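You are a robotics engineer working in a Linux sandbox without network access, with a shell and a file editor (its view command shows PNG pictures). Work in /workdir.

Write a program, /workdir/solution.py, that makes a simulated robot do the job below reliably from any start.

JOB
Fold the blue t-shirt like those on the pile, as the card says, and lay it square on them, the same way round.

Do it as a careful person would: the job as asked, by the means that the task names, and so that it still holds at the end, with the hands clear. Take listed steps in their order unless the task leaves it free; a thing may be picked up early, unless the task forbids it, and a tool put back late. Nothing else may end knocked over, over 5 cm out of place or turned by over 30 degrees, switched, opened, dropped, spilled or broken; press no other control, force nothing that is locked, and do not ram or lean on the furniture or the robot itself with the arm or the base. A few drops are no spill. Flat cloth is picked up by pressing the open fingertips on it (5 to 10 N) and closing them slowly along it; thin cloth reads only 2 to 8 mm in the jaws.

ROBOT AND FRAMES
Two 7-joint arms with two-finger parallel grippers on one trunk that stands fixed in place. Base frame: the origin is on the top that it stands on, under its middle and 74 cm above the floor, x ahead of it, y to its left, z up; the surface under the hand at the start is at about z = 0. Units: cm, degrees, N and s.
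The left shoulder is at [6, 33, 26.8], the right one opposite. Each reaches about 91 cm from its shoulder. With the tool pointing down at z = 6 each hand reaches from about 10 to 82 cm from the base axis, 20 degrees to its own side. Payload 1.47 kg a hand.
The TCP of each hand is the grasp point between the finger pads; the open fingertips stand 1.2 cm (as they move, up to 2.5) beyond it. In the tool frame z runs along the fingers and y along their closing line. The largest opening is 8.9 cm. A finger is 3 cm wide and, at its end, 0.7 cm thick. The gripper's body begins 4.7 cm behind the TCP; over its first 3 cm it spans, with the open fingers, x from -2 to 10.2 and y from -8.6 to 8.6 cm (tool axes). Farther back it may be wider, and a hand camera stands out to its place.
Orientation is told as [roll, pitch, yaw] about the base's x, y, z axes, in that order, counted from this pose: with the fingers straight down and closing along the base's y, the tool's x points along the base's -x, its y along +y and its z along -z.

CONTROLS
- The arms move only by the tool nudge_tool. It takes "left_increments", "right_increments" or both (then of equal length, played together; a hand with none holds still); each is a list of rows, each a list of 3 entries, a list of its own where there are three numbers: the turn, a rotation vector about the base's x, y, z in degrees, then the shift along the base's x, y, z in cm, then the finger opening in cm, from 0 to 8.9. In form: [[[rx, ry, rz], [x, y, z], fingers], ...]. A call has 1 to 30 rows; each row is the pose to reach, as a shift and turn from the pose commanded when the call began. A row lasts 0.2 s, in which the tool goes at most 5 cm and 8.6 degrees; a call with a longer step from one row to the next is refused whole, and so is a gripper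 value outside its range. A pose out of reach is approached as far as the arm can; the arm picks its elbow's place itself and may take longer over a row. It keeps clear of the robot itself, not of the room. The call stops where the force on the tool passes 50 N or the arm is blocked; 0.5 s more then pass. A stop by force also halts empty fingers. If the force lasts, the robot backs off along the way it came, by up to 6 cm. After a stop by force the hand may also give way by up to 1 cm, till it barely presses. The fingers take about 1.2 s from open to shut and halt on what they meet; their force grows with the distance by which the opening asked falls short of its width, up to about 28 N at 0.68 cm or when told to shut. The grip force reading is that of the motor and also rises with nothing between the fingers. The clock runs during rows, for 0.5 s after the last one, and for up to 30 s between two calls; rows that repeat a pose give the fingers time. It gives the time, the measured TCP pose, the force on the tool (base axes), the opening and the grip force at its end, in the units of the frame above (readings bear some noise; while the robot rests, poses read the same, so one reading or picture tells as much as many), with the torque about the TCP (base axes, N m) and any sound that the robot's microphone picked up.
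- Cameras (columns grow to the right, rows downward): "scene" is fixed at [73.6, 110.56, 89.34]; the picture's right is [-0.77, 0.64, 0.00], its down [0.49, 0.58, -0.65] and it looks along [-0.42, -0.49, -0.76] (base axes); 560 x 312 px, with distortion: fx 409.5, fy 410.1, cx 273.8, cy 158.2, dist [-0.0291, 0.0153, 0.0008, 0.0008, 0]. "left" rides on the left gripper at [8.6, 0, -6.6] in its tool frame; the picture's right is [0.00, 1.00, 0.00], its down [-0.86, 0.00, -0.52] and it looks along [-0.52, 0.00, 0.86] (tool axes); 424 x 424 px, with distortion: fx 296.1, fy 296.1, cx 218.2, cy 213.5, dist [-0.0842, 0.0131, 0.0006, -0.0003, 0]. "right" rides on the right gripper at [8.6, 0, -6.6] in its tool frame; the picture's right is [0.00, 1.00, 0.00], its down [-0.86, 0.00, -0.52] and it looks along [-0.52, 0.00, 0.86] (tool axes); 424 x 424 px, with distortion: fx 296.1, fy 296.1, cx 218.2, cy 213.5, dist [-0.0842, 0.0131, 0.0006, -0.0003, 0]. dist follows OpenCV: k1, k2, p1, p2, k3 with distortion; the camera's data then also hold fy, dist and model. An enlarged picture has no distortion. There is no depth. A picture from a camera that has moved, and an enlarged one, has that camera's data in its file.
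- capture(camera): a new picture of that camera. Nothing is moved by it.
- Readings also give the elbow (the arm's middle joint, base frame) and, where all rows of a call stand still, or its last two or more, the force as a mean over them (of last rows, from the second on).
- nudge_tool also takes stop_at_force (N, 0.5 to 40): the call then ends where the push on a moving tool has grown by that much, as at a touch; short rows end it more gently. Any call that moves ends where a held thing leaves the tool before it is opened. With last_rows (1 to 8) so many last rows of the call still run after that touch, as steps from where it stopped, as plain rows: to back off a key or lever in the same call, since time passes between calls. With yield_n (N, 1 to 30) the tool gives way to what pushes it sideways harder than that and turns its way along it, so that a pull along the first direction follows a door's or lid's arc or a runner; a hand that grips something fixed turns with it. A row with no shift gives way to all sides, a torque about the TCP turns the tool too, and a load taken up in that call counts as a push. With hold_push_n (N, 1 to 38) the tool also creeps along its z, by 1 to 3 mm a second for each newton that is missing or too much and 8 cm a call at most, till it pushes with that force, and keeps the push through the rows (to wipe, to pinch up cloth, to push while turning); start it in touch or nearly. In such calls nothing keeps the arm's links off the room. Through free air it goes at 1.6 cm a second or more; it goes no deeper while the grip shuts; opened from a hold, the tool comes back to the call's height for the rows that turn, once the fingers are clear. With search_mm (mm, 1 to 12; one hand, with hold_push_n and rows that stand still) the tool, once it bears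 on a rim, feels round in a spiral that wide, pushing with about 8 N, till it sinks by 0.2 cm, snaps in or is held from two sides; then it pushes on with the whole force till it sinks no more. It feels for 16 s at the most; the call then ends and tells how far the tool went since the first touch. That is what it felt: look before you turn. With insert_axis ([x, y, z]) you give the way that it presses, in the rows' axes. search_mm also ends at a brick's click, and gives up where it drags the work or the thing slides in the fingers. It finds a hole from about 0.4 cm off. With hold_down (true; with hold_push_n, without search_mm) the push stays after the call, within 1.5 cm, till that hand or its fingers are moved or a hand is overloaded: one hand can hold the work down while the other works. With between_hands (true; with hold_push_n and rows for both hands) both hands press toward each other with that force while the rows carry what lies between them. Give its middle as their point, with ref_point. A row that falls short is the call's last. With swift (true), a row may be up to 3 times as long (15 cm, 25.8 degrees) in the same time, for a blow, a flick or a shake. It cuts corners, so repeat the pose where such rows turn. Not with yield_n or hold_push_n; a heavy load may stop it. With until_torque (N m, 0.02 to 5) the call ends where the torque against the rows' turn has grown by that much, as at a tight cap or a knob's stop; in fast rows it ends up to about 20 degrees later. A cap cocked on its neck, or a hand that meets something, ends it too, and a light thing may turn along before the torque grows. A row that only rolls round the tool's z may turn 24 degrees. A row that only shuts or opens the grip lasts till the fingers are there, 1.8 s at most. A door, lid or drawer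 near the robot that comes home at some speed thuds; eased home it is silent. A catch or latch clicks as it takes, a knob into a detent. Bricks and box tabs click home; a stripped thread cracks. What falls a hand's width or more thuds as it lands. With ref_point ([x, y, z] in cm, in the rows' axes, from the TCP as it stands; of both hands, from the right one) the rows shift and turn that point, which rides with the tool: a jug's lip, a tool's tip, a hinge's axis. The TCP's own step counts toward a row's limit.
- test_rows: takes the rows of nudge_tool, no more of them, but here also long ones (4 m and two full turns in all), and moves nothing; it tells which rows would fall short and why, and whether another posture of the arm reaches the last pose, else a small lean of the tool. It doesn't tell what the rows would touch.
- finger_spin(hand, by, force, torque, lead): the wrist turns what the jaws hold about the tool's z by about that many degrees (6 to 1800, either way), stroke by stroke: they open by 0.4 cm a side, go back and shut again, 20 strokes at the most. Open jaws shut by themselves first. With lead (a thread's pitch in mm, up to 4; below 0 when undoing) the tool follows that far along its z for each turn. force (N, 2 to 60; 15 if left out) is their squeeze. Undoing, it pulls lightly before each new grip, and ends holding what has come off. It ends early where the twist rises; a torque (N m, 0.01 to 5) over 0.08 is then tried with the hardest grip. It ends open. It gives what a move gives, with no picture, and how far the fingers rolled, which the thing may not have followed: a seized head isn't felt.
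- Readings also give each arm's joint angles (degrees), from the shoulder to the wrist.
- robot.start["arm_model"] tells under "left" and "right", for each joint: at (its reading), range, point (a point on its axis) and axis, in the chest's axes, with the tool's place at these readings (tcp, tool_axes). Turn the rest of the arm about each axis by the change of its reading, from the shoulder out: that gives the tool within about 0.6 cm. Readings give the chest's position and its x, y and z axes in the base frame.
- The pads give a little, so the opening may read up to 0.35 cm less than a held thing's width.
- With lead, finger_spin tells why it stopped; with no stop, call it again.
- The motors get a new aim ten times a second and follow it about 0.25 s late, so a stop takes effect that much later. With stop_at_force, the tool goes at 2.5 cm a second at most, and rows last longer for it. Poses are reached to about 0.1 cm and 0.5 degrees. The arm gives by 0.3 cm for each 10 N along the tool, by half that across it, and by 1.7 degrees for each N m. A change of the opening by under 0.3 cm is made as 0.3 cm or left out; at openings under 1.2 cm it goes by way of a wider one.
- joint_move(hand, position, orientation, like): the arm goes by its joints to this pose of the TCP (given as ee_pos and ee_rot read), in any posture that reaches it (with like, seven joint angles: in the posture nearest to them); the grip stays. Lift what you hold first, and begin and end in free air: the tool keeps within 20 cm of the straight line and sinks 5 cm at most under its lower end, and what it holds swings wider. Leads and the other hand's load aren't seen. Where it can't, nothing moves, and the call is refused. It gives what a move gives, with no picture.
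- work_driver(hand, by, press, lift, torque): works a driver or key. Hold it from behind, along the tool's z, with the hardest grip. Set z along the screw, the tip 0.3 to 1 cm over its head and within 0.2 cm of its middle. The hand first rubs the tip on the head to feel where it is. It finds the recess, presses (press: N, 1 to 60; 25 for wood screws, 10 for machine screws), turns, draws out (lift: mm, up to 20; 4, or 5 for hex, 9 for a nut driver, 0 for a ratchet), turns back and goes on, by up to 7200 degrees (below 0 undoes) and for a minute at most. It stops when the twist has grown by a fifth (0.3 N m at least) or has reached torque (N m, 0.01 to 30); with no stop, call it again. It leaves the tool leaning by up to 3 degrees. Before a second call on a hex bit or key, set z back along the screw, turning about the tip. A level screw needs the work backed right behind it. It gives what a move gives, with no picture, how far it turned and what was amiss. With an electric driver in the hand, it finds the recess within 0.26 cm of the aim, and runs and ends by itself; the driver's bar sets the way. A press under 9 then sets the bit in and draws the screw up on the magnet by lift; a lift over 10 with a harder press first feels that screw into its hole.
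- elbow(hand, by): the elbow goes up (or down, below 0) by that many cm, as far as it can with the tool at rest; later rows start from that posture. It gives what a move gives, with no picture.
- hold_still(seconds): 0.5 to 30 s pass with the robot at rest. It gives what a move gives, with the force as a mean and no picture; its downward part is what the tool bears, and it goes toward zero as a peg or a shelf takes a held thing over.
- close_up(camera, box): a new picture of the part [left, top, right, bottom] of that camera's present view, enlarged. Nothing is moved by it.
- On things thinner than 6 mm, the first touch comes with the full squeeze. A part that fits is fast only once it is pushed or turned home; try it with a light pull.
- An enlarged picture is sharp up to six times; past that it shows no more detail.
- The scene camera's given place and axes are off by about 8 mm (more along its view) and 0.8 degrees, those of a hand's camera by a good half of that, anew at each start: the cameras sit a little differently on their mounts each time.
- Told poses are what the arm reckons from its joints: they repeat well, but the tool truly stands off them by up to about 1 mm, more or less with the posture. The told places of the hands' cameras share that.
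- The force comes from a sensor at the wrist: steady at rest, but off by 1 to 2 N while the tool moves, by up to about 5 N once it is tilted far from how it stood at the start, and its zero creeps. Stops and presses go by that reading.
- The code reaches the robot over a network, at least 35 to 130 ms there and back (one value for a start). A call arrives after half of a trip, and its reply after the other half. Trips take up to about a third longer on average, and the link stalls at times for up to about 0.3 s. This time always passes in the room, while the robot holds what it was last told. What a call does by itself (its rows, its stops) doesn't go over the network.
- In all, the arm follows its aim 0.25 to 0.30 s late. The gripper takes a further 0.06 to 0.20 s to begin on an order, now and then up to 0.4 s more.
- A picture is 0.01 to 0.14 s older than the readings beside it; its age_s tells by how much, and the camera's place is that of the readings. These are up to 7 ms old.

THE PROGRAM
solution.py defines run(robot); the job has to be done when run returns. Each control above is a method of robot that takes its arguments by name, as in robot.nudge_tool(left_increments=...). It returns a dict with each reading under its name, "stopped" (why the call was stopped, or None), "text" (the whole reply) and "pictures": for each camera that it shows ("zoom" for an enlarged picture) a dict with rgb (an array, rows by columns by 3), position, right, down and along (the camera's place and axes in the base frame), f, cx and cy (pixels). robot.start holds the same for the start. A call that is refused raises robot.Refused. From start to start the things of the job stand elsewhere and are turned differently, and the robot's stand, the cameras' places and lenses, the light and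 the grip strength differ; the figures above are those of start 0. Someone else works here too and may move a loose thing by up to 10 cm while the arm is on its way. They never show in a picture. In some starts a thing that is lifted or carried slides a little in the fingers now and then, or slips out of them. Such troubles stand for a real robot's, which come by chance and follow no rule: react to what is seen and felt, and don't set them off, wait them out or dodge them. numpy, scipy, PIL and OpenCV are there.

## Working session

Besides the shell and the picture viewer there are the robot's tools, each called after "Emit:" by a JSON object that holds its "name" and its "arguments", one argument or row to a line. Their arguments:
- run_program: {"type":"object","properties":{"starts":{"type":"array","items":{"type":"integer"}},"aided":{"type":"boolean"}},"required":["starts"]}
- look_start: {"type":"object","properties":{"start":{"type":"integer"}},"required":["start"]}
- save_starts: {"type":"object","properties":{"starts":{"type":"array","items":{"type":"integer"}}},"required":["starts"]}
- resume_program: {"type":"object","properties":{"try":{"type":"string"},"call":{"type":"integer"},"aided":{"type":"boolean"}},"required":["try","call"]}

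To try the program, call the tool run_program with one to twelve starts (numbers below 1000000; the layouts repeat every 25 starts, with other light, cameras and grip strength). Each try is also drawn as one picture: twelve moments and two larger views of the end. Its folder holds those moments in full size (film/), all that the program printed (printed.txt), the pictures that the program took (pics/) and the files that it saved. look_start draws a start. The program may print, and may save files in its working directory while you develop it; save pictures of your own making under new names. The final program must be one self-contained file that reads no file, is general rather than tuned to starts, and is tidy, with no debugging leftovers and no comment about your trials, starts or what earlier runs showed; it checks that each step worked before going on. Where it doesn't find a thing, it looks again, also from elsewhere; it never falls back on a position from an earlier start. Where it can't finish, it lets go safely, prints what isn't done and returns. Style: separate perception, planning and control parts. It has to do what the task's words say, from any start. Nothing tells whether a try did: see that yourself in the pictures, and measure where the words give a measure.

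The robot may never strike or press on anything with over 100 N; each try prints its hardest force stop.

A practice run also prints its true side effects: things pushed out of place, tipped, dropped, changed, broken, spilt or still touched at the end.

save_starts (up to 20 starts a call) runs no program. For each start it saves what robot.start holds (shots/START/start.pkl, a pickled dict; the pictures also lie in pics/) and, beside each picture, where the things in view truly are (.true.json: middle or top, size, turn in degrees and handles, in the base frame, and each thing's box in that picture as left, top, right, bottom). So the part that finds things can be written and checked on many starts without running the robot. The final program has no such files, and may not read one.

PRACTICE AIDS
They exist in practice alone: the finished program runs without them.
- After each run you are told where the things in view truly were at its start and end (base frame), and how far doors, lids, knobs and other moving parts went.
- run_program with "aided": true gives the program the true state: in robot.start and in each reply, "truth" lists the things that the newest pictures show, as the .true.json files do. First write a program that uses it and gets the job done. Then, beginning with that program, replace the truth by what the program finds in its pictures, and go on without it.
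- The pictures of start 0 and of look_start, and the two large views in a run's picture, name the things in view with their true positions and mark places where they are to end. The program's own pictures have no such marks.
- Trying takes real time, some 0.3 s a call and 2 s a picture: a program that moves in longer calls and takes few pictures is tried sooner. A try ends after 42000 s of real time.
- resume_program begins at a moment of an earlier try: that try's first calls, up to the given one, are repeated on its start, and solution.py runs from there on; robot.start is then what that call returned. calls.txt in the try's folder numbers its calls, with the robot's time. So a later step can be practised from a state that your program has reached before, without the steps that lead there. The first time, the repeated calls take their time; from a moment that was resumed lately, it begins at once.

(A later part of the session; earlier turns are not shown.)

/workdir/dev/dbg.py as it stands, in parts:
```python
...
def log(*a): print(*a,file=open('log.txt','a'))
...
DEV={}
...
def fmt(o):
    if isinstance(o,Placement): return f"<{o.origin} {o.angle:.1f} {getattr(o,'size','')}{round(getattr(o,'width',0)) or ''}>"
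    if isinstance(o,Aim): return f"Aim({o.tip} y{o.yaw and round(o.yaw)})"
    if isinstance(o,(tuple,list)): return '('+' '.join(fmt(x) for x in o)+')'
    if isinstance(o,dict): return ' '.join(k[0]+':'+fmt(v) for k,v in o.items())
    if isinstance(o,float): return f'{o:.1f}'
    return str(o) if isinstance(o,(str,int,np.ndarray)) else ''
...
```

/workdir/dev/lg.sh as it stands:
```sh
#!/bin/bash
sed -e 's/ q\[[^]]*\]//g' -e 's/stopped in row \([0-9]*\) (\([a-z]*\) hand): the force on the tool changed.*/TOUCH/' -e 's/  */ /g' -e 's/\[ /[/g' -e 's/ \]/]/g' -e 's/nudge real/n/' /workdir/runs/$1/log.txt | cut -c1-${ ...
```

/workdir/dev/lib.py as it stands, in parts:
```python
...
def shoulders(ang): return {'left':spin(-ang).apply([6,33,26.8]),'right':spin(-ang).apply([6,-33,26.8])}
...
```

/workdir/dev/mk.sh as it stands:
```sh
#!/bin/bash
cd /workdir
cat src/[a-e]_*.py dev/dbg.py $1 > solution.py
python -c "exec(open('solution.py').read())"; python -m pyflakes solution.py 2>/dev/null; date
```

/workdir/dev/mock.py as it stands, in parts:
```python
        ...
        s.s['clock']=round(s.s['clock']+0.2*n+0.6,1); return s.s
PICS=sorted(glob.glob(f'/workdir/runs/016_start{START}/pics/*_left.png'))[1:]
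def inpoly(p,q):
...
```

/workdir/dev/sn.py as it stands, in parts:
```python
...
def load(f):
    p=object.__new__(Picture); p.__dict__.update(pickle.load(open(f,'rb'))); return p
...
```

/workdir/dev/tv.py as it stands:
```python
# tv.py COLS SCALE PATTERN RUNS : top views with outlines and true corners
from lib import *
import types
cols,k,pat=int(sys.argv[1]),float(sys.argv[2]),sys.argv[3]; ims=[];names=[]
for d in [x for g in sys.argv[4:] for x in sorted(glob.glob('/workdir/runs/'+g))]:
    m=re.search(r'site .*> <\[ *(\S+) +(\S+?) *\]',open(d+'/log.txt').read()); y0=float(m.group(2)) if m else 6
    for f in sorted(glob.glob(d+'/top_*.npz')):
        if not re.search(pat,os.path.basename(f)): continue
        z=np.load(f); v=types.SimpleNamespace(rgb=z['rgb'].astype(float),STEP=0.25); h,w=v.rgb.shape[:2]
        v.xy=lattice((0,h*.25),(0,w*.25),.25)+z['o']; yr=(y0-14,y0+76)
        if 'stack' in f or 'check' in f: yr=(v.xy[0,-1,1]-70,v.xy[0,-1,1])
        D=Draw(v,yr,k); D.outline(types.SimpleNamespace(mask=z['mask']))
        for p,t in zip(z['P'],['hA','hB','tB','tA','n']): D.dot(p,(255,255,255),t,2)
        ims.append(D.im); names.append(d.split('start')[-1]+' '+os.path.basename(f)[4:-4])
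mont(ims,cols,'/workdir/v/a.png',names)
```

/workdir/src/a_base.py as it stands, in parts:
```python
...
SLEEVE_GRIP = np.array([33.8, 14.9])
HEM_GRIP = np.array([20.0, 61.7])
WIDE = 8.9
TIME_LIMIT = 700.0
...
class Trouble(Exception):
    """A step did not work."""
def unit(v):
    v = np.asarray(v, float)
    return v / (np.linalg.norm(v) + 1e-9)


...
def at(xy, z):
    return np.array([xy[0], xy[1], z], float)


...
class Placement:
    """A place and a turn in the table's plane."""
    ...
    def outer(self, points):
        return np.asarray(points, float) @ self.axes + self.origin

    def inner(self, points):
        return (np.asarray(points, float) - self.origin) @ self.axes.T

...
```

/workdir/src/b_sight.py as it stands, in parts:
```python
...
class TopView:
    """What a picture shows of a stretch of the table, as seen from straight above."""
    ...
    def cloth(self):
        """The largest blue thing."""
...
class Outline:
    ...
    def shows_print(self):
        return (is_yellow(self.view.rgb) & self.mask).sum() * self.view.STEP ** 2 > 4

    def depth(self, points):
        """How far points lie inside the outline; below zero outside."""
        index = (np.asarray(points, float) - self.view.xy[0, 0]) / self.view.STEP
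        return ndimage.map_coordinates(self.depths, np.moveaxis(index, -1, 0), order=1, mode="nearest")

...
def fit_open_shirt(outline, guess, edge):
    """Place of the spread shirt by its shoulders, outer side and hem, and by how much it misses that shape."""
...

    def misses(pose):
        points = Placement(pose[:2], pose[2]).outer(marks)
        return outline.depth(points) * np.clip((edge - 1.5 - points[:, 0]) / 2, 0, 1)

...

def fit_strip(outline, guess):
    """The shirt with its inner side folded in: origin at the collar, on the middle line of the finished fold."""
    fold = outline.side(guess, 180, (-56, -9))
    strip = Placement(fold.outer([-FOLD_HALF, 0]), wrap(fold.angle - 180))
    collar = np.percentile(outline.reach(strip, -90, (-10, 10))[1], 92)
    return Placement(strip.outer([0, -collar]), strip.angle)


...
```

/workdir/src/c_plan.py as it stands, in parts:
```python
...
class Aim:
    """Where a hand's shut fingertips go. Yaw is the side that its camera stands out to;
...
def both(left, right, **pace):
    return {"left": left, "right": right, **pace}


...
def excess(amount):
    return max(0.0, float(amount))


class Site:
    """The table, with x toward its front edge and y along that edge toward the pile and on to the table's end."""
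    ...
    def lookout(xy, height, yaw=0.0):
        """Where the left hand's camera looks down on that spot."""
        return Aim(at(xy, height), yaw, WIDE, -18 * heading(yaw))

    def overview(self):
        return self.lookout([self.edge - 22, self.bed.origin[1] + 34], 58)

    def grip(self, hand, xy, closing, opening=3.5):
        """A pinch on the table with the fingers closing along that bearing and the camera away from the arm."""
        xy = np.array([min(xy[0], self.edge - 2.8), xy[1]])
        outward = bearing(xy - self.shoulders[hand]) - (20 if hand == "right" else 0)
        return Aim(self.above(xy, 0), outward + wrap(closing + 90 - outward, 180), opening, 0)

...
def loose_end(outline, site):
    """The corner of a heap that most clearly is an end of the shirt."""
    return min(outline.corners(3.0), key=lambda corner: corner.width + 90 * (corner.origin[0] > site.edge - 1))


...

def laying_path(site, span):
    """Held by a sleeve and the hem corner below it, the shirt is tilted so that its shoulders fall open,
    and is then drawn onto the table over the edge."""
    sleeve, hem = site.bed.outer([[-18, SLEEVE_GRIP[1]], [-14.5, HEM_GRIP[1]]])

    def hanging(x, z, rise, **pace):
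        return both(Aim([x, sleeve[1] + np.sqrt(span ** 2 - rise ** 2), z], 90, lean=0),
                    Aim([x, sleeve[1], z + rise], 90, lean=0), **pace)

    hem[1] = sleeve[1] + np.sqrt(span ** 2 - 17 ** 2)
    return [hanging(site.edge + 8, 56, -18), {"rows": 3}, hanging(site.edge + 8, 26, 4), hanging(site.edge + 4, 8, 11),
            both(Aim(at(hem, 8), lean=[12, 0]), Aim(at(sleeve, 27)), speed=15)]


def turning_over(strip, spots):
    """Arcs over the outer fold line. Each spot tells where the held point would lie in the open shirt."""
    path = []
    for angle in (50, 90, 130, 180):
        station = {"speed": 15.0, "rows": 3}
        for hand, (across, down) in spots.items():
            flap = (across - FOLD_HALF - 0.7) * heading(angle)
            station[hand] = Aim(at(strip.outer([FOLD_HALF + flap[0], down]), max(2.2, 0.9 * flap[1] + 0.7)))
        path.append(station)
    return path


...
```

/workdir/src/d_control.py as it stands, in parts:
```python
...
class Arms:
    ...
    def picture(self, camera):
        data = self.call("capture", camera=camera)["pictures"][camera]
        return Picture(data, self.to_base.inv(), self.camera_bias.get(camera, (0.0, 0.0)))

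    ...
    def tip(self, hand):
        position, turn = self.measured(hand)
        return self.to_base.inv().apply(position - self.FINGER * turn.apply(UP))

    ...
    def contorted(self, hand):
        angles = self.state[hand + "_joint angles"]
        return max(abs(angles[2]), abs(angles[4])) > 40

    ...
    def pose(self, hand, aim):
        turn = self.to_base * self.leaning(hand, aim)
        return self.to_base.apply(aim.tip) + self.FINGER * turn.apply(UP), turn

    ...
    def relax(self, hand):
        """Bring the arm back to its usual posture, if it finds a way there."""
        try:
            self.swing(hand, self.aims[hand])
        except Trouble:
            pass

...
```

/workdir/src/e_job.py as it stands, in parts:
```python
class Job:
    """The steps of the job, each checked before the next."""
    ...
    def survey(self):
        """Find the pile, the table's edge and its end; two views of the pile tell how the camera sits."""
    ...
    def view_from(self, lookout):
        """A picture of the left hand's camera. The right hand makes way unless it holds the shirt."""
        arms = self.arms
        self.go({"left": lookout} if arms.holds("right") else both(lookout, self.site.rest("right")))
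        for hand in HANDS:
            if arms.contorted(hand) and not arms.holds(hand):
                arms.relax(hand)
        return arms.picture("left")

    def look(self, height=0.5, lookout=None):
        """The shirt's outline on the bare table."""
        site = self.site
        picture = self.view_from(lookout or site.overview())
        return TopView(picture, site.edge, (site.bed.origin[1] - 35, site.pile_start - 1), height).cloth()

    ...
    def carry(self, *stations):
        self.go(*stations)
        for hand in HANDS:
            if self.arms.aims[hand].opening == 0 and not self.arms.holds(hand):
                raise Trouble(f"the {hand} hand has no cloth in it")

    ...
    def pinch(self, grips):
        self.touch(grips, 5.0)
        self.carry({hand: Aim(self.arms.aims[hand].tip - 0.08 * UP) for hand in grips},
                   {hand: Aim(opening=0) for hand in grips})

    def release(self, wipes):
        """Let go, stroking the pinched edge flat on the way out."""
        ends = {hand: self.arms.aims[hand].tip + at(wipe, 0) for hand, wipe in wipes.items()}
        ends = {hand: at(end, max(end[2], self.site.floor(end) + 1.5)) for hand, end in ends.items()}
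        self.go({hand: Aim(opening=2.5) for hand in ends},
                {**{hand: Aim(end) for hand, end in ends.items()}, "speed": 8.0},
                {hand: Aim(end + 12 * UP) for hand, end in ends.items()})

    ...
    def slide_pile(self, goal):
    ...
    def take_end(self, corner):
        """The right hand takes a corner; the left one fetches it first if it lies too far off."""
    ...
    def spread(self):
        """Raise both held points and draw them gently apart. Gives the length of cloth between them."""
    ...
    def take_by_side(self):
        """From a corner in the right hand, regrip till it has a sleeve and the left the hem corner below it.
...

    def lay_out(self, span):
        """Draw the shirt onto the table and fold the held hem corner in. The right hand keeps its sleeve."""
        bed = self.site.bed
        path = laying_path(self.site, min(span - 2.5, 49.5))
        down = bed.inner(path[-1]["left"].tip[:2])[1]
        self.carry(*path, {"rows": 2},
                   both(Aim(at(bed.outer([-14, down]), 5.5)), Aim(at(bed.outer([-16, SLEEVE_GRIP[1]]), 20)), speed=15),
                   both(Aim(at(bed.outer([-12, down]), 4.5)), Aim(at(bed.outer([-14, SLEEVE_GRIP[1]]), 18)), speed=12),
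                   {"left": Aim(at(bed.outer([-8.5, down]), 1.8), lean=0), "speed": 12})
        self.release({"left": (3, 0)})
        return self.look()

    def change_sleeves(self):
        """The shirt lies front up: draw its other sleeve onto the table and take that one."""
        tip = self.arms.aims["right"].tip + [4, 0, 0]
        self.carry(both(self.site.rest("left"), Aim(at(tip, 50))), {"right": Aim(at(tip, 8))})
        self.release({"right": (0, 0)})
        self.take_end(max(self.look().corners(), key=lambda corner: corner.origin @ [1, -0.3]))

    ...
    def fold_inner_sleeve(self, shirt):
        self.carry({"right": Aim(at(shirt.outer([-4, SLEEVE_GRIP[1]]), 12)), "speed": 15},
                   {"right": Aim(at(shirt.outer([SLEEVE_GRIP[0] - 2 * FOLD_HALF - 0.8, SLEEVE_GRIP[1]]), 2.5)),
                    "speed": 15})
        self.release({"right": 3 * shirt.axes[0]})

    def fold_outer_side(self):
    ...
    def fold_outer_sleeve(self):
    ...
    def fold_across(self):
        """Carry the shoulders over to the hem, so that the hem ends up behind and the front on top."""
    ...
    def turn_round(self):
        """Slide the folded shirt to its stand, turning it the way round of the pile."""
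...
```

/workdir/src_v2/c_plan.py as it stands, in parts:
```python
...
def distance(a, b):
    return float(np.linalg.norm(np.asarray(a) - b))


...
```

```bash
cd /workdir && for s in 13 1; do sed -n '/^#9 /,$p' runs/018_start$s/log.txt | sed -e 's/  */ /g' -e 's/ F\[[^]]*\]//g' -e 's/nudge real//' | cut -c1-260; done
```

```text
#9  4 t=17.9 | l [14.4 42.1 58. ] o8.88 q[-15, -16, 19, 71, 18, 109, -33] | r [ 2.4 16. 21. ] o0.0 q[55, -31, 27, 156, 43, 23, 3] 
#10  4 t=21.7 | l [28.4 29.1 13. ] o3.45 q[-11, 10, 56, 122, -11, 52, 6] 
 elbow before left [-11. 32.1 55. ]
#11 elbow real 1 t=22.7 | l [28.4 29.1 13.1] o3.45 q[-11, 10, 56, 122, -11, 52, 6] left hand out of reach, approached as far as the arm can: row 1
 elbow after left [-11. 32.1 55. ] clock: 22.7 / left_ee_pos: [40.63, 0.23, 15.55] / left_ee_rot: [0.0, 0.2, 134.8] / left_wrist_force: [0.1, -0.3, 0.1] / left_moment: [0.04, 0.02, -0.01] / left_
#12  6 t=29.1 | l [39.4 72. 55.9] o0.0 q[-13, 25, 34, 54, -21, 53, 60] | r [39.4 22. 56. ] o0.0 q[29, 2, 0, 53, 0, 114, -16] 
 elbow before left [-8.2 39.9 51.5]
#13 elbow real 1 t=30.0 | l [39.4 72. 55.9] o0.0 q[-13, 25, 34, 54, -21, 53, 60] left hand out of reach, approached as far as the arm can: row 1
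 elbow after left [-8.2 39.9 51.5] clock: 30.0 / left_ee_pos: [76.95, 22.84, 57.45] / left_ee_rot: [44.7, 28.1, -124.0] / left_wrist_force: [-1.0, 0.6, 0.7] / left_moment: [-0.03, -0.01, -0.06]
 elbow before right [ 29.5 -12.7 55.8]
#14 elbow real 1 t=31.0 | r [39.4 22. 56. ] o0.0 q[29, 2, 0, 53, 0, 114, -16] right hand out of reach, approached as far as the arm can: row 1
 elbow after right [ 29.5 -12.7 55.8] clock: 31.0 / left_ee_pos: [76.95, 22.84, 57.45] / left_ee_rot: [44.7, 28.1, -124.0] / left_wrist_force: [-0.8, 0.6, 0.6] / left_moment: [-0.04, -0.01, -0.07]
#15  2 t=32.6 | l [44.4 69. 56. ] o0.0 q[-7, 27, 33, 54, -23, 46, 67] | r [44.5 22.9 38.1] o0.0 q[25, -4, -2, 92, 0, 91, -21] 
Traceback (most recent call last):
 File "solution.py", line 1199, in run
 j.go(st)
 ~~~~^^^^
 File "solution.py", line 787, in go
 stopped = self.arms.move(*stations)
 File "solution.py", line 691, in move
 rows += self.leg(aims, goals, station.get("speed", 22.0), station.get("rows", 1))
 ~~~~~~~~^^^^^^^^^^^^^^^^^^^^^^^^^^^^^^^^^^^^^^^^^^^^^^^^^^^^^^^^^^^^^^^^^
 File "solution.py", line 665, in leg
 longest = max(np.linalg.norm(goals[hand].tip - starts[hand].tip) for hand in goals)
ValueError: max() iterable argument is empty

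END Sun Jan 3 15:52:23 2027
#9  6 t=18.0 | l [19.8 39. 57.9] o8.88 q[-10, -10, 26, 66, 13, 106, -22] | r [ 7.8 13. 20.9] o0.0 q[55, -47, 25, 165, 39, 28, 3] 
#10  6 t=21.2 | l [33.8 26. 13. ] o3.43 q[2, 22, 49, 109, -20, 57, 15] 
 elbow before left [-5.8 34.4 52.6]
#11 elbow real 2 t=22.3 | l [33.8 26.1 13. ] o3.43 q[10, 19, 39, 109, -14, 55, 11] left hand out of reach, approached as far as the arm can: row 1
 elbow after left [-5.9 32.5 53.1] clock: 22.3 / left_ee_pos: [42.36, -5.38, 15.49] / left_ee_rot: [0.0, 0.1, 135.0] / left_wrist_force: [0.1, 0.2, -0.3] / left_moment: [-0.03, 0.0, 0.0] / left_o
#12  6 t=27.8 | l [44.8 69. 56. ] o0.0 q[1, 25, 16, 54, -10, 45, 61] | r [44.9 19. 56. ] o0.0 q[30, 1, -9, 55, 0, 114, -24] 
 elbow before left [-5.5 38.3 51.1]
#13 elbow real 1 t=28.8 | l [44.8 68.9 56. ] o0.0 q[1, 25, 16, 54, -10, 45, 61] left hand out of reach, approached as far as the arm can: row 1
 elbow after left [-5.5 38.3 51.1] clock: 28.8 / left_ee_pos: [78.37, 17.69, 57.4] / left_ee_rot: [50.9, 26.5, -122.2] / left_wrist_force: [-0.3, -0.1, -0.4] / left_moment: [-0.01, -0.08, 0.02]
 elbow before right [ 29.9 -13.9 56. ]
#14 elbow real 1 t=29.8 | r [44.9 19. 56. ] o0.0 q[30, 1, -9, 55, 0, 114, -24] right hand out of reach, approached as far as the arm can: row 1
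 elbow after right [ 29.9 -13.9 56. ] clock: 29.8 / left_ee_pos: [78.37, 17.69, 57.4] / left_ee_rot: [50.9, 26.5, -122.2] / left_wrist_force: [-0.4, 0.2, -0.2] / left_moment: [-0.03, -0.08, -0.01]
#15  5 t=31.7 | l [49.8 66. 56. ] o0.0 q[6, 28, 15, 54, -13, 37, 66] | r [49.8 19.9 38. ] o0.0 q[26, -3, -10, 92, 0, 91, -29] 
Traceback (most recent call last):
 File "solution.py", line 1199, in run
 j.go(st)
 ~~~~^^^^
 File "solution.py", line 787, in go
 stopped = self.arms.move(*stations)
 File "solution.py", line 691, in move
 rows += self.leg(aims, goals, station.get("speed", 22.0), station.get("rows", 1))
 ~~~~~~~~^^^^^^^^^^^^^^^^^^^^^^^^^^^^^^^^^^^^^^^^^^^^^^^^^^^^^^^^^^^^^^^^^
 File "solution.py", line 665, in leg
 longest = max(np.linalg.norm(goals[hand].tip - starts[hand].tip) for hand in goals)
ValueError: max() iterable argument is empty

END Sun Jan 3 15:52:31 2027
```

```bash
cd /workdir && python - <<'EOF'
import re
p='src/b_sight.py'; s=open(p).read()
old=s[s.index("    def misses(pose):\n        points = Placement"):s.index("def fit_strip")]
new='''    marks = marks[guess.outer(marks)[:, 0] < edge + 1]

    def misses(pose):
        points = Placement(pose[:2], pose[2]).outer(marks)
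        return np.where(points[:, 0] < edge - 1.5, outline.depth(points), 0.0)

    first = np.array([*guess.origin, guess.angle])
    fit = optimize.least_squares(lambda pose: np.append(misses(pose), 0.15 * (pose - first)), first, loss="soft_l1",
                                 bounds=(first - [5, 7, 10], first + [5, 7, 10]), diff_step=1e-3).x
    return Placement(fit[:2], fit[2]), float(abs(ndimage.median_filter(misses(fit), 5)).max())


'''
s=s.replace("\n"+old,new); open(p,'w').write(s)
p='src/c_plan.py'; s=open(p).read()
s=s.replace("        return self.lookout([self.edge - 22, self.bed.origin[1] + 34], 58)","        return Aim([self.edge - 21, self.bed.origin[1] + 40, 56], 0, WIDE, [-18, 7])")
old=s[s.index("def laying_path"):s.index("def turning_over")]
new='''def laying_path(site, span, tilt=-18.0, rise=0.0):
    """Held by a sleeve and the hem corner below it, the shirt is tilted so that its shoulders fall open,
    and is then drawn onto the table over the edge."""
    sleeve, hem = site.bed.outer([[-18, SLEEVE_GRIP[1]], [-14.5, HEM_GRIP[1]]])
    hem[1] = sleeve[1] + np.sqrt(span ** 2 - 17 ** 2)

    def hanging(x, z, rise, **pace):
        return both(Aim([x, sleeve[1] + np.sqrt(span ** 2 - rise ** 2), z + excess(-rise)], 90, lean=0),
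                    Aim([x, sleeve[1], z + excess(rise)], 90, lean=0), **pace)

    return [hanging(site.edge + 8, 47 + tilt / 2, tilt, rows=1), hanging(site.edge + 8, 47 + tilt / 2, tilt, rows=4),
            hanging(site.edge + 7, 22, rise), hanging(site.edge + 4, 6, rise),
            hanging(site.bed.origin[0] - 5, 7, rise, speed=15),
            both(Aim(at(hem, 8), lean=[12, 0]), Aim(at(sleeve, 27)), speed=15)]


'''
s=s.replace(old,new); open(p,'w').write(s)
p='src/e_job.py'; s=open(p).read()
old=s[s.index("    def lay_out(self, span)"):s.index("    def change_sleeves")]
new='''    def lay_out(self, span, *style):
        """Draw the shirt onto the table and fold the held hem corner in. The right hand keeps its sleeve."""
        site, bed = self.site, self.site.bed
        path = laying_path(site, min(span - 2.5, 49.5), *style)
        down = bed.inner(path[-1]["left"].tip[:2])[1]
        sleeve = bed.outer([-11, SLEEVE_GRIP[1]])
        for station in path:
            self.carry(station)
        self.carry(both(Aim(at(bed.outer([-14, down]), 5.5)), Aim(at(bed.outer([-16, SLEEVE_GRIP[1]]), 20)), speed=15),
                   both(Aim(at(bed.outer([-12, down]), 4.5)),
                        Aim(at(sleeve, 16), lean=20 * unit(site.shoulders["right"] - sleeve)), speed=12),
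                   {"left": Aim(at(bed.outer([-8.5, down]), 1.8), lean=0), "speed": 12})
        self.release({"left": (3, 0)})
        return self.look()

'''
s=s.replace(old,new)
s=s.replace('''                arms.relax(hand)
        return arms.picture("left")''','''                arms.relax(hand)
        if distance(arms.tip("left"), lookout.tip) > 8:
            raise Trouble("the left hand has no room to look")
        return arms.picture("left")''')
open(p,'w').write(s)
p='src/d_control.py'; s=open(p).read()
s=s.replace("return max(abs(angles[2]), abs(angles[4])) > 40","return max(abs(angles[2]), abs(angles[4])) > 25")
open(p,'w').write(s)
EOF
sed -n '/^def fit_open_shirt/,/^def fit_strip/p' src/b_sight.py
cat > dev/f2.py <<'EOF'
import glob
def which(robot):
    for f in glob.glob('/workdir/shots/*/start.pkl'):
        if distance(pickle.load(open(f,'rb'))['left_ee_pos'],robot.start['left_ee_pos'])<0.05: return int(f.split('/')[-2])
FILM=FILM+('lay_out',)
def run(robot):
    j=Job(robot); log(time.ctime()); sid=which(robot)
    styles={19:[(-18,0),(-38,-8)],10:[(-38,0),(-38,-8)],23:[(-18,-8),(-38,0)],13:[(-38,-8),(-18,0)],3:[(-38,11),(-38,0)],16:[(-28,5),(-38,-4)]}[sid]
    try:
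        j.survey(); s=j.site; log('site',s.edge,fmt(s.pile),fmt(s.bed)); log('end',s.end,'park',fmt(s.parking),'clear',s.clearing,'load',fmt(s.loading),'stand',fmt(s.stand),'bias',j.arms.camera_bias)
        global TIME_LIMIT; TIME_LIMIT=200
        j.slide_pile(s.parking)
        DEV['step']='open_out'
        heap=j.look().points.mean(0)
        j.take_end(loose_end(j.look(0.5,Site.lookout([s.edge-22,heap[1]],44)),s))
        span=j.take_by_side()
        for k,style in enumerate(styles):
            j.arms.picture('scene'); log('STYLE',style)
            outline=j.lay_out(span,*style); shirt,miss=fit_open_shirt(outline,s.bed,s.edge)
            if miss<4 and not outline.shows_print(): break
            if k==len(styles)-1: raise Trouble('bad lay')
            hem=j.arms.to_base.inv().apply(j.arms.P[0]*0)+j.arms.P[0]
            j.pinch({'left':s.grip('left',hem[:2]+[-0.5,-1.2],90,4.0)})
            span=j.spread()
        j.fold_inner_sleeve(shirt)
        j.fold_outer_side(); j.fold_outer_sleeve(); j.fold_across(); parcel=j.turn_round()
        j.slide_pile(s.loading)
        (j.stack_by_fold if sid in(19,10,3) else j.stack_by_sides)(parcel)
        DEV['step']='check'
        TopView(j.view_from(Site.lookout(s.pile.origin,50)),s.edge,s.pile.origin[1]+np.array([-35,35]),4.5).cloth()
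    except Exception: log(traceback.format_exc()[-600:])
    j.arms.picture('scene'); log('END',time.ctime())
EOF
dev/mk.sh dev/f2.py; ls runs/018_start13/pics; mkdir -p keep; cp -r runs/018_start13/pics keep/p13; cp -r runs/018_start23/pics keep/p23; cp -r runs/018_start1/pics keep/p1
sed -i "s#/workdir/runs/016_start{START}/pics/#/workdir/keep/p{START}/#; s/else 19$/else 13/" dev/mock.py; python dev/mock.py 13;  sed -e 's/ q\[[^]]*\]//g' -e 's/ F\[[^]]*\]//g' -e 's/  */ /g' -e 's/nudge real 0//' /tmp/mock/log.txt | cut -c1-150 | sed -n '/STYLE/,$p' | (head -24; echo ...; tail -8)
```

```text
def fit_open_shirt(outline, guess, edge):
    """Place of the spread shirt by its shoulders, outer side and hem, and by how much it misses that shape."""
    marks = np.concatenate([along(SHOULDER_LINE[:3])[::-1] * [-1, 1], along(SHOULDER_LINE), along(SIDE_SEAM)[5:],
                            along(np.array([HEM_CORNER, [-5, HEM_CORNER[1]]]))])
    marks = marks[guess.outer(marks)[:, 0] < edge + 1]

    def misses(pose):
        points = Placement(pose[:2], pose[2]).outer(marks)
        return np.where(points[:, 0] < edge - 1.5, outline.depth(points), 0.0)

    first = np.array([*guess.origin, guess.angle])
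    fit = optimize.least_squares(lambda pose: np.append(misses(pose), 0.15 * (pose - first)), first, loss="soft_l1",
                                 bounds=(first - [5, 7, 10], first + [5, 7, 10]), diff_step=1e-3).x
    return Placement(fit[:2], fit[2]), float(abs(ndimage.median_filter(misses(fit), 5)).max())


def fit_strip(outline, guess):
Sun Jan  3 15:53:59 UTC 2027
000_left.json
000_left.png
000_right.json
000_right.png
000_scene.json
000_scene.png
004_left.json
004_left.png
006_left.json
006_left.png
009_left.json
009_left.png
010_left.json
010_left.png
STYLE (-38, -8)
>> lay_out (54.0 -38 -8)
#39  t=99.8 | l [45.3 54.6 66. ] o0.3 | r [45.3 22.9 28. ] o0.3 
#40  t=101.2 | l [45.3 54.6 66. ] o0.3 | r [45.3 22.9 28. ] o0.3 
#41  t=103.8 | l [44.3 71.7 30. ] o0.3 | r [44.3 22.9 22. ] o0.3 
#42  t=105.2 | l [41.3 71.7 14. ] o0.3 | r [41.3 22.9 6. ] o0.3 
#43  t=108.2 | l [ 8.3 71.7 15. ] o0.3 | r [ 8.3 22.9 7. ] o0.3 
#44  t=110.4 | l [-1.2 69.4 8. ] o0.3 | r [-4.7 22.9 27. ] o0.3 
#45  t=112.6 | l [ 4.8 69.4 1.8] o0.3 | r [ 2.3 22.9 16. ] o0.3 
#46  t=114.4 | l [ 7.8 69.4 13.8] o2.5 
#47  t=119.4 | l [16.3 48. 56. ] o8.9 
#48 joint real 0 t=119.4 | l [16.3 48. 56. ] o8.9 
 = fit_open_shirt (<[13.4 7.7] 0.2 > 1.7)
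>> fold_inner_sleeve (<[13.4 7.7] 0.2 >)
#49  t=121.6 | r [18.4 22.6 2.5] o0.3 
#50  t=123.4 | r [21.4 22.6 14.5] o2.5 
>> fold_outer_side ()
#51  t=126.6 | l [16.3 48. 56. ] o8.9 | r [ 58.7 -14.9 35. ] o8.9 
#52 joint real 0 t=126.6 | l [16.3 48. 56. ] o8.9 
 = fit_strip <[13.5 8. ] 0.0 >
>> pinch (l:Aim([32.9 68.7 0. ] y90) r:Aim([34.5 20. 0. ] y90))
#53  t=130.2 | l [32.9 68.7 2.2] o3.5 | r [34.5 20. 2.2] o3.5 
#54  t=132.4 | l [32.9 68.7 -0.1] o3.5 touch
#55  t=134.6 | r [34.5 20. -0.1] o3.5 touch
...
```

Emit:
{"name": "run_program", "arguments": {
  "starts": [19,10,23,13,3,16],
  "aided": true
}}

```text
start 19: the program ran to its end; ended at 164 s after 80 calls; force stops 0; side effects: esd pile was pushed out of place; picture: runs/019_start19/film.png
truly, at the start (base frame, cm): blue t-shirt middle [36.5, 19.7, 4.3], its own corners (two of the hem, then the upper outer ends) [[39.0, 16.9, 0.3], [37.6, 11.7, 0.2], [27.9, 20.6, 0.1], [42.5, 31.8, 0.1]], the middle of its top edge [37.1, 19.9, 0.9], 13% lying open; folded blue t-shirt middle [68.3, 51.5, 2.9], turned 47.0 degrees; folded blue t-shirt middle [67.4, 53.2, 0.9], turned 44.0 degrees; folding card middle [47.3, 79.3, 10.7], turned 46.0 degrees
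truly, at the end (base frame, cm): blue t-shirt middle [44.3, 8.6, -2.1], its own corners (two of the hem, then the upper outer ends) [[49.9, 43.6, 1.2], [62.3, 34.1, 1.3], [50.2, -3.4, -26.8], [41.2, -4.9, 2.8]], the middle of its top edge [31.3, -17.4, 0.3], 49% lying open

start 10: the program ran to its end; ended at 191 s after 79 calls; force stops 0; side effects: esd pile was pushed out of place; picture: runs/019_start10/film.png
truly, at the start (base frame, cm): blue t-shirt middle [23.8, 4.9, 4.3], its own corners (two of the hem, then the upper outer ends) [[26.2, 2.0, 0.3], [24.8, -3.2, 0.2], [15.1, 5.9, 0.1], [29.9, 16.9, 0.1]], the middle of its top edge [24.3, 5.0, 0.9], 13% lying open; folded blue t-shirt middle [51.8, 23.5, 2.9], turned 46.0 degrees; folded blue t-shirt middle [51.0, 25.2, 0.9], turned 43.0 degrees; folding card middle [33.1, 51.6, 10.7], turned 50.0 degrees
truly, at the end (base frame, cm): blue t-shirt middle [43.3, 4.8, -0.7], its own corners (two of the hem, then the upper outer ends) [[55.8, 38.0, 0.7], [78.9, 18.2, -1.9], [43.7, -19.5, -18.0], [38.5, -4.7, 1.4]], the middle of its top edge [30.9, -10.3, 0.2], 56% lying open

start 23: the program ran to its end; ended at 215 s after 94 calls; force stops 0; side effects: esd pile was pushed out of place; esd tee is still touched; picture: runs/019_start23/film.png
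truly, at the start (base frame, cm): blue t-shirt middle [34.0, 16.5, 4.3], its own corners (two of the hem, then the upper outer ends) [[37.5, 17.9, 0.3], [42.0, 15.0, 0.2], [30.4, 8.5, 0.1], [24.4, 26.0, 0.1]], the middle of its top edge [34.0, 17.0, 0.9], 13% lying open; folded blue t-shirt middle [34.7, 48.0, 2.9], turned 94.0 degrees; folded blue t-shirt middle [33.0, 48.3, 0.9], turned 92.0 degrees
truly, at the end (base frame, cm): blue t-shirt middle [34.4, 20.5, 1.7], its own corners (two of the hem, then the upper outer ends) [[25.9, 51.3, 2.3], [45.4, 51.4, 0.5], [58.9, 8.8, -10.8], [21.1, 5.0, 15.3]], the middle of its top edge [35.6, 8.8, 0.2], 52% lying open

start 13: the program ran to its end; ended at 189 s after 79 calls; force stops 0; side effects: esd pile was pushed out of place; picture: runs/019_start13/film.png
truly, at the start (base frame, cm): blue t-shirt middle [23.1, 12.2, 4.3], its own corners (two of the hem, then the upper outer ends) [[26.0, 9.7, 0.2], [25.2, 4.4, 0.2], [14.4, 12.1, 0.1], [27.7, 24.9, 0.1]], the middle of its top edge [23.7, 12.4, 0.9], 13% lying open; folding card middle [32.1, 62.2, 10.7], turned 40.0 degrees; folded blue t-shirt middle [55.2, 37.7, 2.9], turned 51.0 degrees; folded blue t-shirt middle [54.0, 38.9, 0.9], turned 48.0 degrees
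truly, at the end (base frame, cm): blue t-shirt middle [41.5, 12.2, -0.4], its own corners (two of the hem, then the upper outer ends) [[53.5, 45.7, 1.3], [71.4, 23.7, 2.1], [43.0, -11.9, -17.0], [34.9, 0.8, 1.2]], the middle of its top edge [23.8, -4.4, 0.2], 59% lying open

start 3: the program ran to its end; ended at 208 s after 72 calls; force stops 0; side effects: esd pile was pushed out of place; esd tee is still touched; picture: runs/019_start3/film.png
truly, at the start (base frame, cm): blue t-shirt middle [40.8, 15.6, 4.3], its own corners (two of the hem, then the upper outer ends) [[44.0, 13.6, 0.3], [44.2, 8.2, 0.2], [32.2, 14.0, 0.1], [43.0, 28.9, 0.1]], the middle of its top edge [41.3, 15.9, 0.9], 13% lying open; folding card middle [52.9, 70.4, 10.7], turned 44.0 degrees
truly, at the end (base frame, cm): blue t-shirt middle [40.2, 23.2, 1.7], its own corners (two of the hem, then the upper outer ends) [[65.1, 52.6, 4.7], [70.7, 30.8, 0.2], [33.4, -5.5, 0.3], [32.4, 18.8, 0.5]], the middle of its top edge [15.5, 5.0, 5.2], 43% lying open; folded blue t-shirt middle [78.3, 48.1, 2.9], turned 56.0 degrees; folded blue t-shirt middle [76.9, 49.0, 0.9], turned 53.0 degrees; folding card middle [52.9, 70.4, 10.7], turned 44.0 degrees

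start 16: the program ran to its end; ended at 227 s after 97 calls; force stops 0; side effects: esd pile was pushed out of place; picture: runs/019_start16/film.png
truly, at the start (base frame, cm): blue t-shirt middle [36.7, 9.2, 4.3], its own corners (two of the hem, then the upper outer ends) [[39.8, 7.0, 0.3], [39.6, 1.6, 0.2], [28.1, 8.2, 0.1], [39.9, 22.3, 0.1]], the middle of its top edge [37.2, 9.5, 0.9], 13% lying open; folding card middle [46.5, 62.1, 10.7], turned 45.0 degrees; folded blue t-shirt middle [62.4, 32.7, 2.9], turned 47.0 degrees; folded blue t-shirt middle [61.5, 34.3, 0.9], turned 45.0 degrees
truly, at the end (base frame, cm): blue t-shirt middle [38.1, 9.1, 1.5], its own corners (two of the hem, then the upper outer ends) [[23.5, 6.0, 1.0], [33.7, 17.7, 1.3], [58.6, 13.5, 0.2], [26.4, 6.6, 0.5]], the middle of its top edge [31.0, 19.4, 1.4], 31% lying open
```

```bash
cd /workdir; for s in 19 10 23 13 3 16; do echo == $s; dev/lg.sh 019_start$s 150 | grep -vE "^#[0-9]+ (n|joint|pic)" | sed -n '/>> take_end/,$p' | grep -vE "^>> (pinch|spread|take_tail)|^ File|^ *[~^]|^ [a-z]" | cut -c1-150; done; python dev/tv.py 4 1.05 'lay_out|fold_' '019_start*'
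```

```text
== 19
>> take_end (<[5.4 53.5] 110.6 82>)
>> take_by_side ()
 = tail_end <[4.9 30.8] 174.7 103>
 = spread 61.0
>> drape (61.0)
 = drape [2.4 45.7]
 = find_hem (<[28.1 31.8] -37.8 107> <[21.1 76.5] 51.0 108>)
 = spread 53.5
 = take_by_side 53.5
STYLE (-18, 0)
>> lay_out (53.5 -18 0)
 = fit_open_shirt (<[17. 8.8] -9.9 > 1.5)
>> fold_inner_sleeve (<[17. 8.8] -9.9 >)
>> fold_outer_side ()
 = fit_strip <[26.2 6.3] 13.2 >
>> fold_outer_sleeve ()
 = fit_strip <[32.4 9.6] 20.1 >
>> fold_across ()
 = fit_strip <[33.2 10.5] 21.0 >
!! fold_across Trouble('the sides are not folded in evenly')
Traceback (most recent call last):
<run_path>.Trouble: the sides are not folded in evenly

END Sun Jan 3 16:32:40 2027
== 10
>> take_end (<[6.8 34.] 114.7 90>)
>> take_by_side ()
 = tail_end <[30. 44.2] 87.5 112>
 = spread 68.8
>> drape (68.8)
 = drape [7.8 45.6]
 = spread 69.6
>> drape (69.6)
 = drape [7.8 46.1]
 = find_hem (<[35. 23.5] -48.4 115> <[37.5 69.8] 40.8 108>)
 = spread 55.4
 = take_by_side 55.4
STYLE (-38, 0)
>> lay_out (55.4 -38 0)
 = fit_open_shirt (<[23.8 11.] -10.0 > 3.2)
>> fold_inner_sleeve (<[23.8 11.] -10.0 >)
>> fold_outer_side ()
 = fit_strip <[30.1 9.2] 14.2 >
!! fold_outer_side Trouble("the hem's outer corner does not lie open")
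Traceback (most recent call last):
<run_path>.Trouble: the hem's outer corner does not lie open

END Sun Jan 3 16:38:02 2027
== 23
>> take_end (<[22.4 25.] 147.4 75>)
>> take_by_side ()
 = tail_end <[38.6 22.8] 116.6 111>
 = spread 72.5
>> drape (72.5)
 = drape [22.6 32.5]
 = spread 68.2
>> drape (68.2)
 = drape [22.6 30.3]
 = find_hem (<[45.9 7.8] -50.6 109> <[48.4 53.] 47.4 103>)
 = spread 54.4
 = take_by_side 54.4
STYLE (-18, -8)
>> lay_out (54.4 -18 -8)
 = fit_open_shirt (<[37.6 -4.] -7.7 > 5.8)
 = spread 53.7
STYLE (-38, 0)
>> lay_out (53.7 -38 0)
 = fit_open_shirt (<[27.6 -4.] -0.5 > 5.8)
Traceback (most recent call last):
<run_path>.Trouble: bad lay

END Sun Jan 3 16:43:12 2027
== 13
>> take_end (<[-0.6 38.] 116.9 82>)
>> take_by_side ()
 = tail_end <[19.4 46.8] 92.0 130>
 = spread 74.7
>> drape (74.7)
 = drape [2.4 52.6]
 = spread 70.9
>> drape (70.9)
 = drape [2.4 50.7]
 = find_hem (<[28.2 29.8] -42.5 109> <[28.7 74.8] 49.2 105>)
 = spread 54.8
 = take_by_side 54.8
STYLE (-38, -8)
>> lay_out (54.8 -38 -8)
 = fit_open_shirt (<[17.4 12.] -10.0 > 3.0)
>> fold_inner_sleeve (<[17.4 12.] -10.0 >)
>> fold_outer_side ()
 = fit_strip <[23.2 9.9] 11.9 >
!! fold_outer_side Trouble("the hem's outer corner does not lie open")
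Traceback (most recent call last):
<run_path>.Trouble: the hem's outer corner does not lie open

END Sun Jan 3 16:36:19 2027
== 3
>> take_end (<[16.6 49.8] 132.0 95>)
>> take_by_side ()
 = tail_end <[21.1 19.8] 174.9 115>
 = spread 49.7
>> drape (49.7)
 = drape [8.1 37.1]
>> take_end (<[17.6 37.5] 19.1 127>)
 = tail_end <[12.6 41.] 125.6 127>
 = spread 70.4
>> drape (70.4)
 = drape [8.1 47.4]
 = spread 70.7
>> drape (70.7)
 = drape [8.1 47.6]
!! take_by_side Trouble('time is up')
Traceback (most recent call last):
<run_path>.Trouble: time is up

END Sun Jan 3 16:39:56 2027
== 16
>> take_end (<[10.3 44.2] 125.6 83>)
>> take_by_side ()
 = tail_end <[14.6 37.2] 105.1 114>
 = spread 61.9
>> drape (61.9)
 = drape [7.6 44.2]
 = find_hem (<[37.6 24.2] -41.2 105> <[36.6 69.5] 38.9 113>)
 = spread 53.5
 = take_by_side 53.5
STYLE (-28, 5)
>> lay_out (53.5 -28 5)
 = fit_open_shirt (<[22.6 8.1] -10.0 > 1.9)
>> fold_inner_sleeve (<[22.6 8.1] -10.0 >)
>> fold_outer_side ()
 = fit_strip <[29.2 5.1] 10.6 >
>> fold_outer_sleeve ()
 = fit_strip <[35.4 8.2] 17.2 >
>> fold_across ()
 = fit_strip <[35.4 8.5] 17.2 >
 = folding_line <[33.5 6.8] 14.9 >
>> turn_round ()
 = find_parcel <[23.2 49.6] -86.7 [33.2 38.8]>
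>> slide (right <[23.2 49.6] -86.7 [33.2 38.8]> <[19.6 32.6] 0.0 > (3 -2) 3.3)
!! slide Trouble('stopped in row 3 (right hand): the held thing left the tool; the commanded pose is now the measured one')
!! turn_round Trouble('stopped in row 3 (right hand): the held thing left the tool; the commanded pose is now the measured one')
<run_path>.Trouble: stopped in row 3 (right hand): the held thing left the tool; the commanded pose is now the measured one

END Sun Jan 3 16:40:26 2027
```

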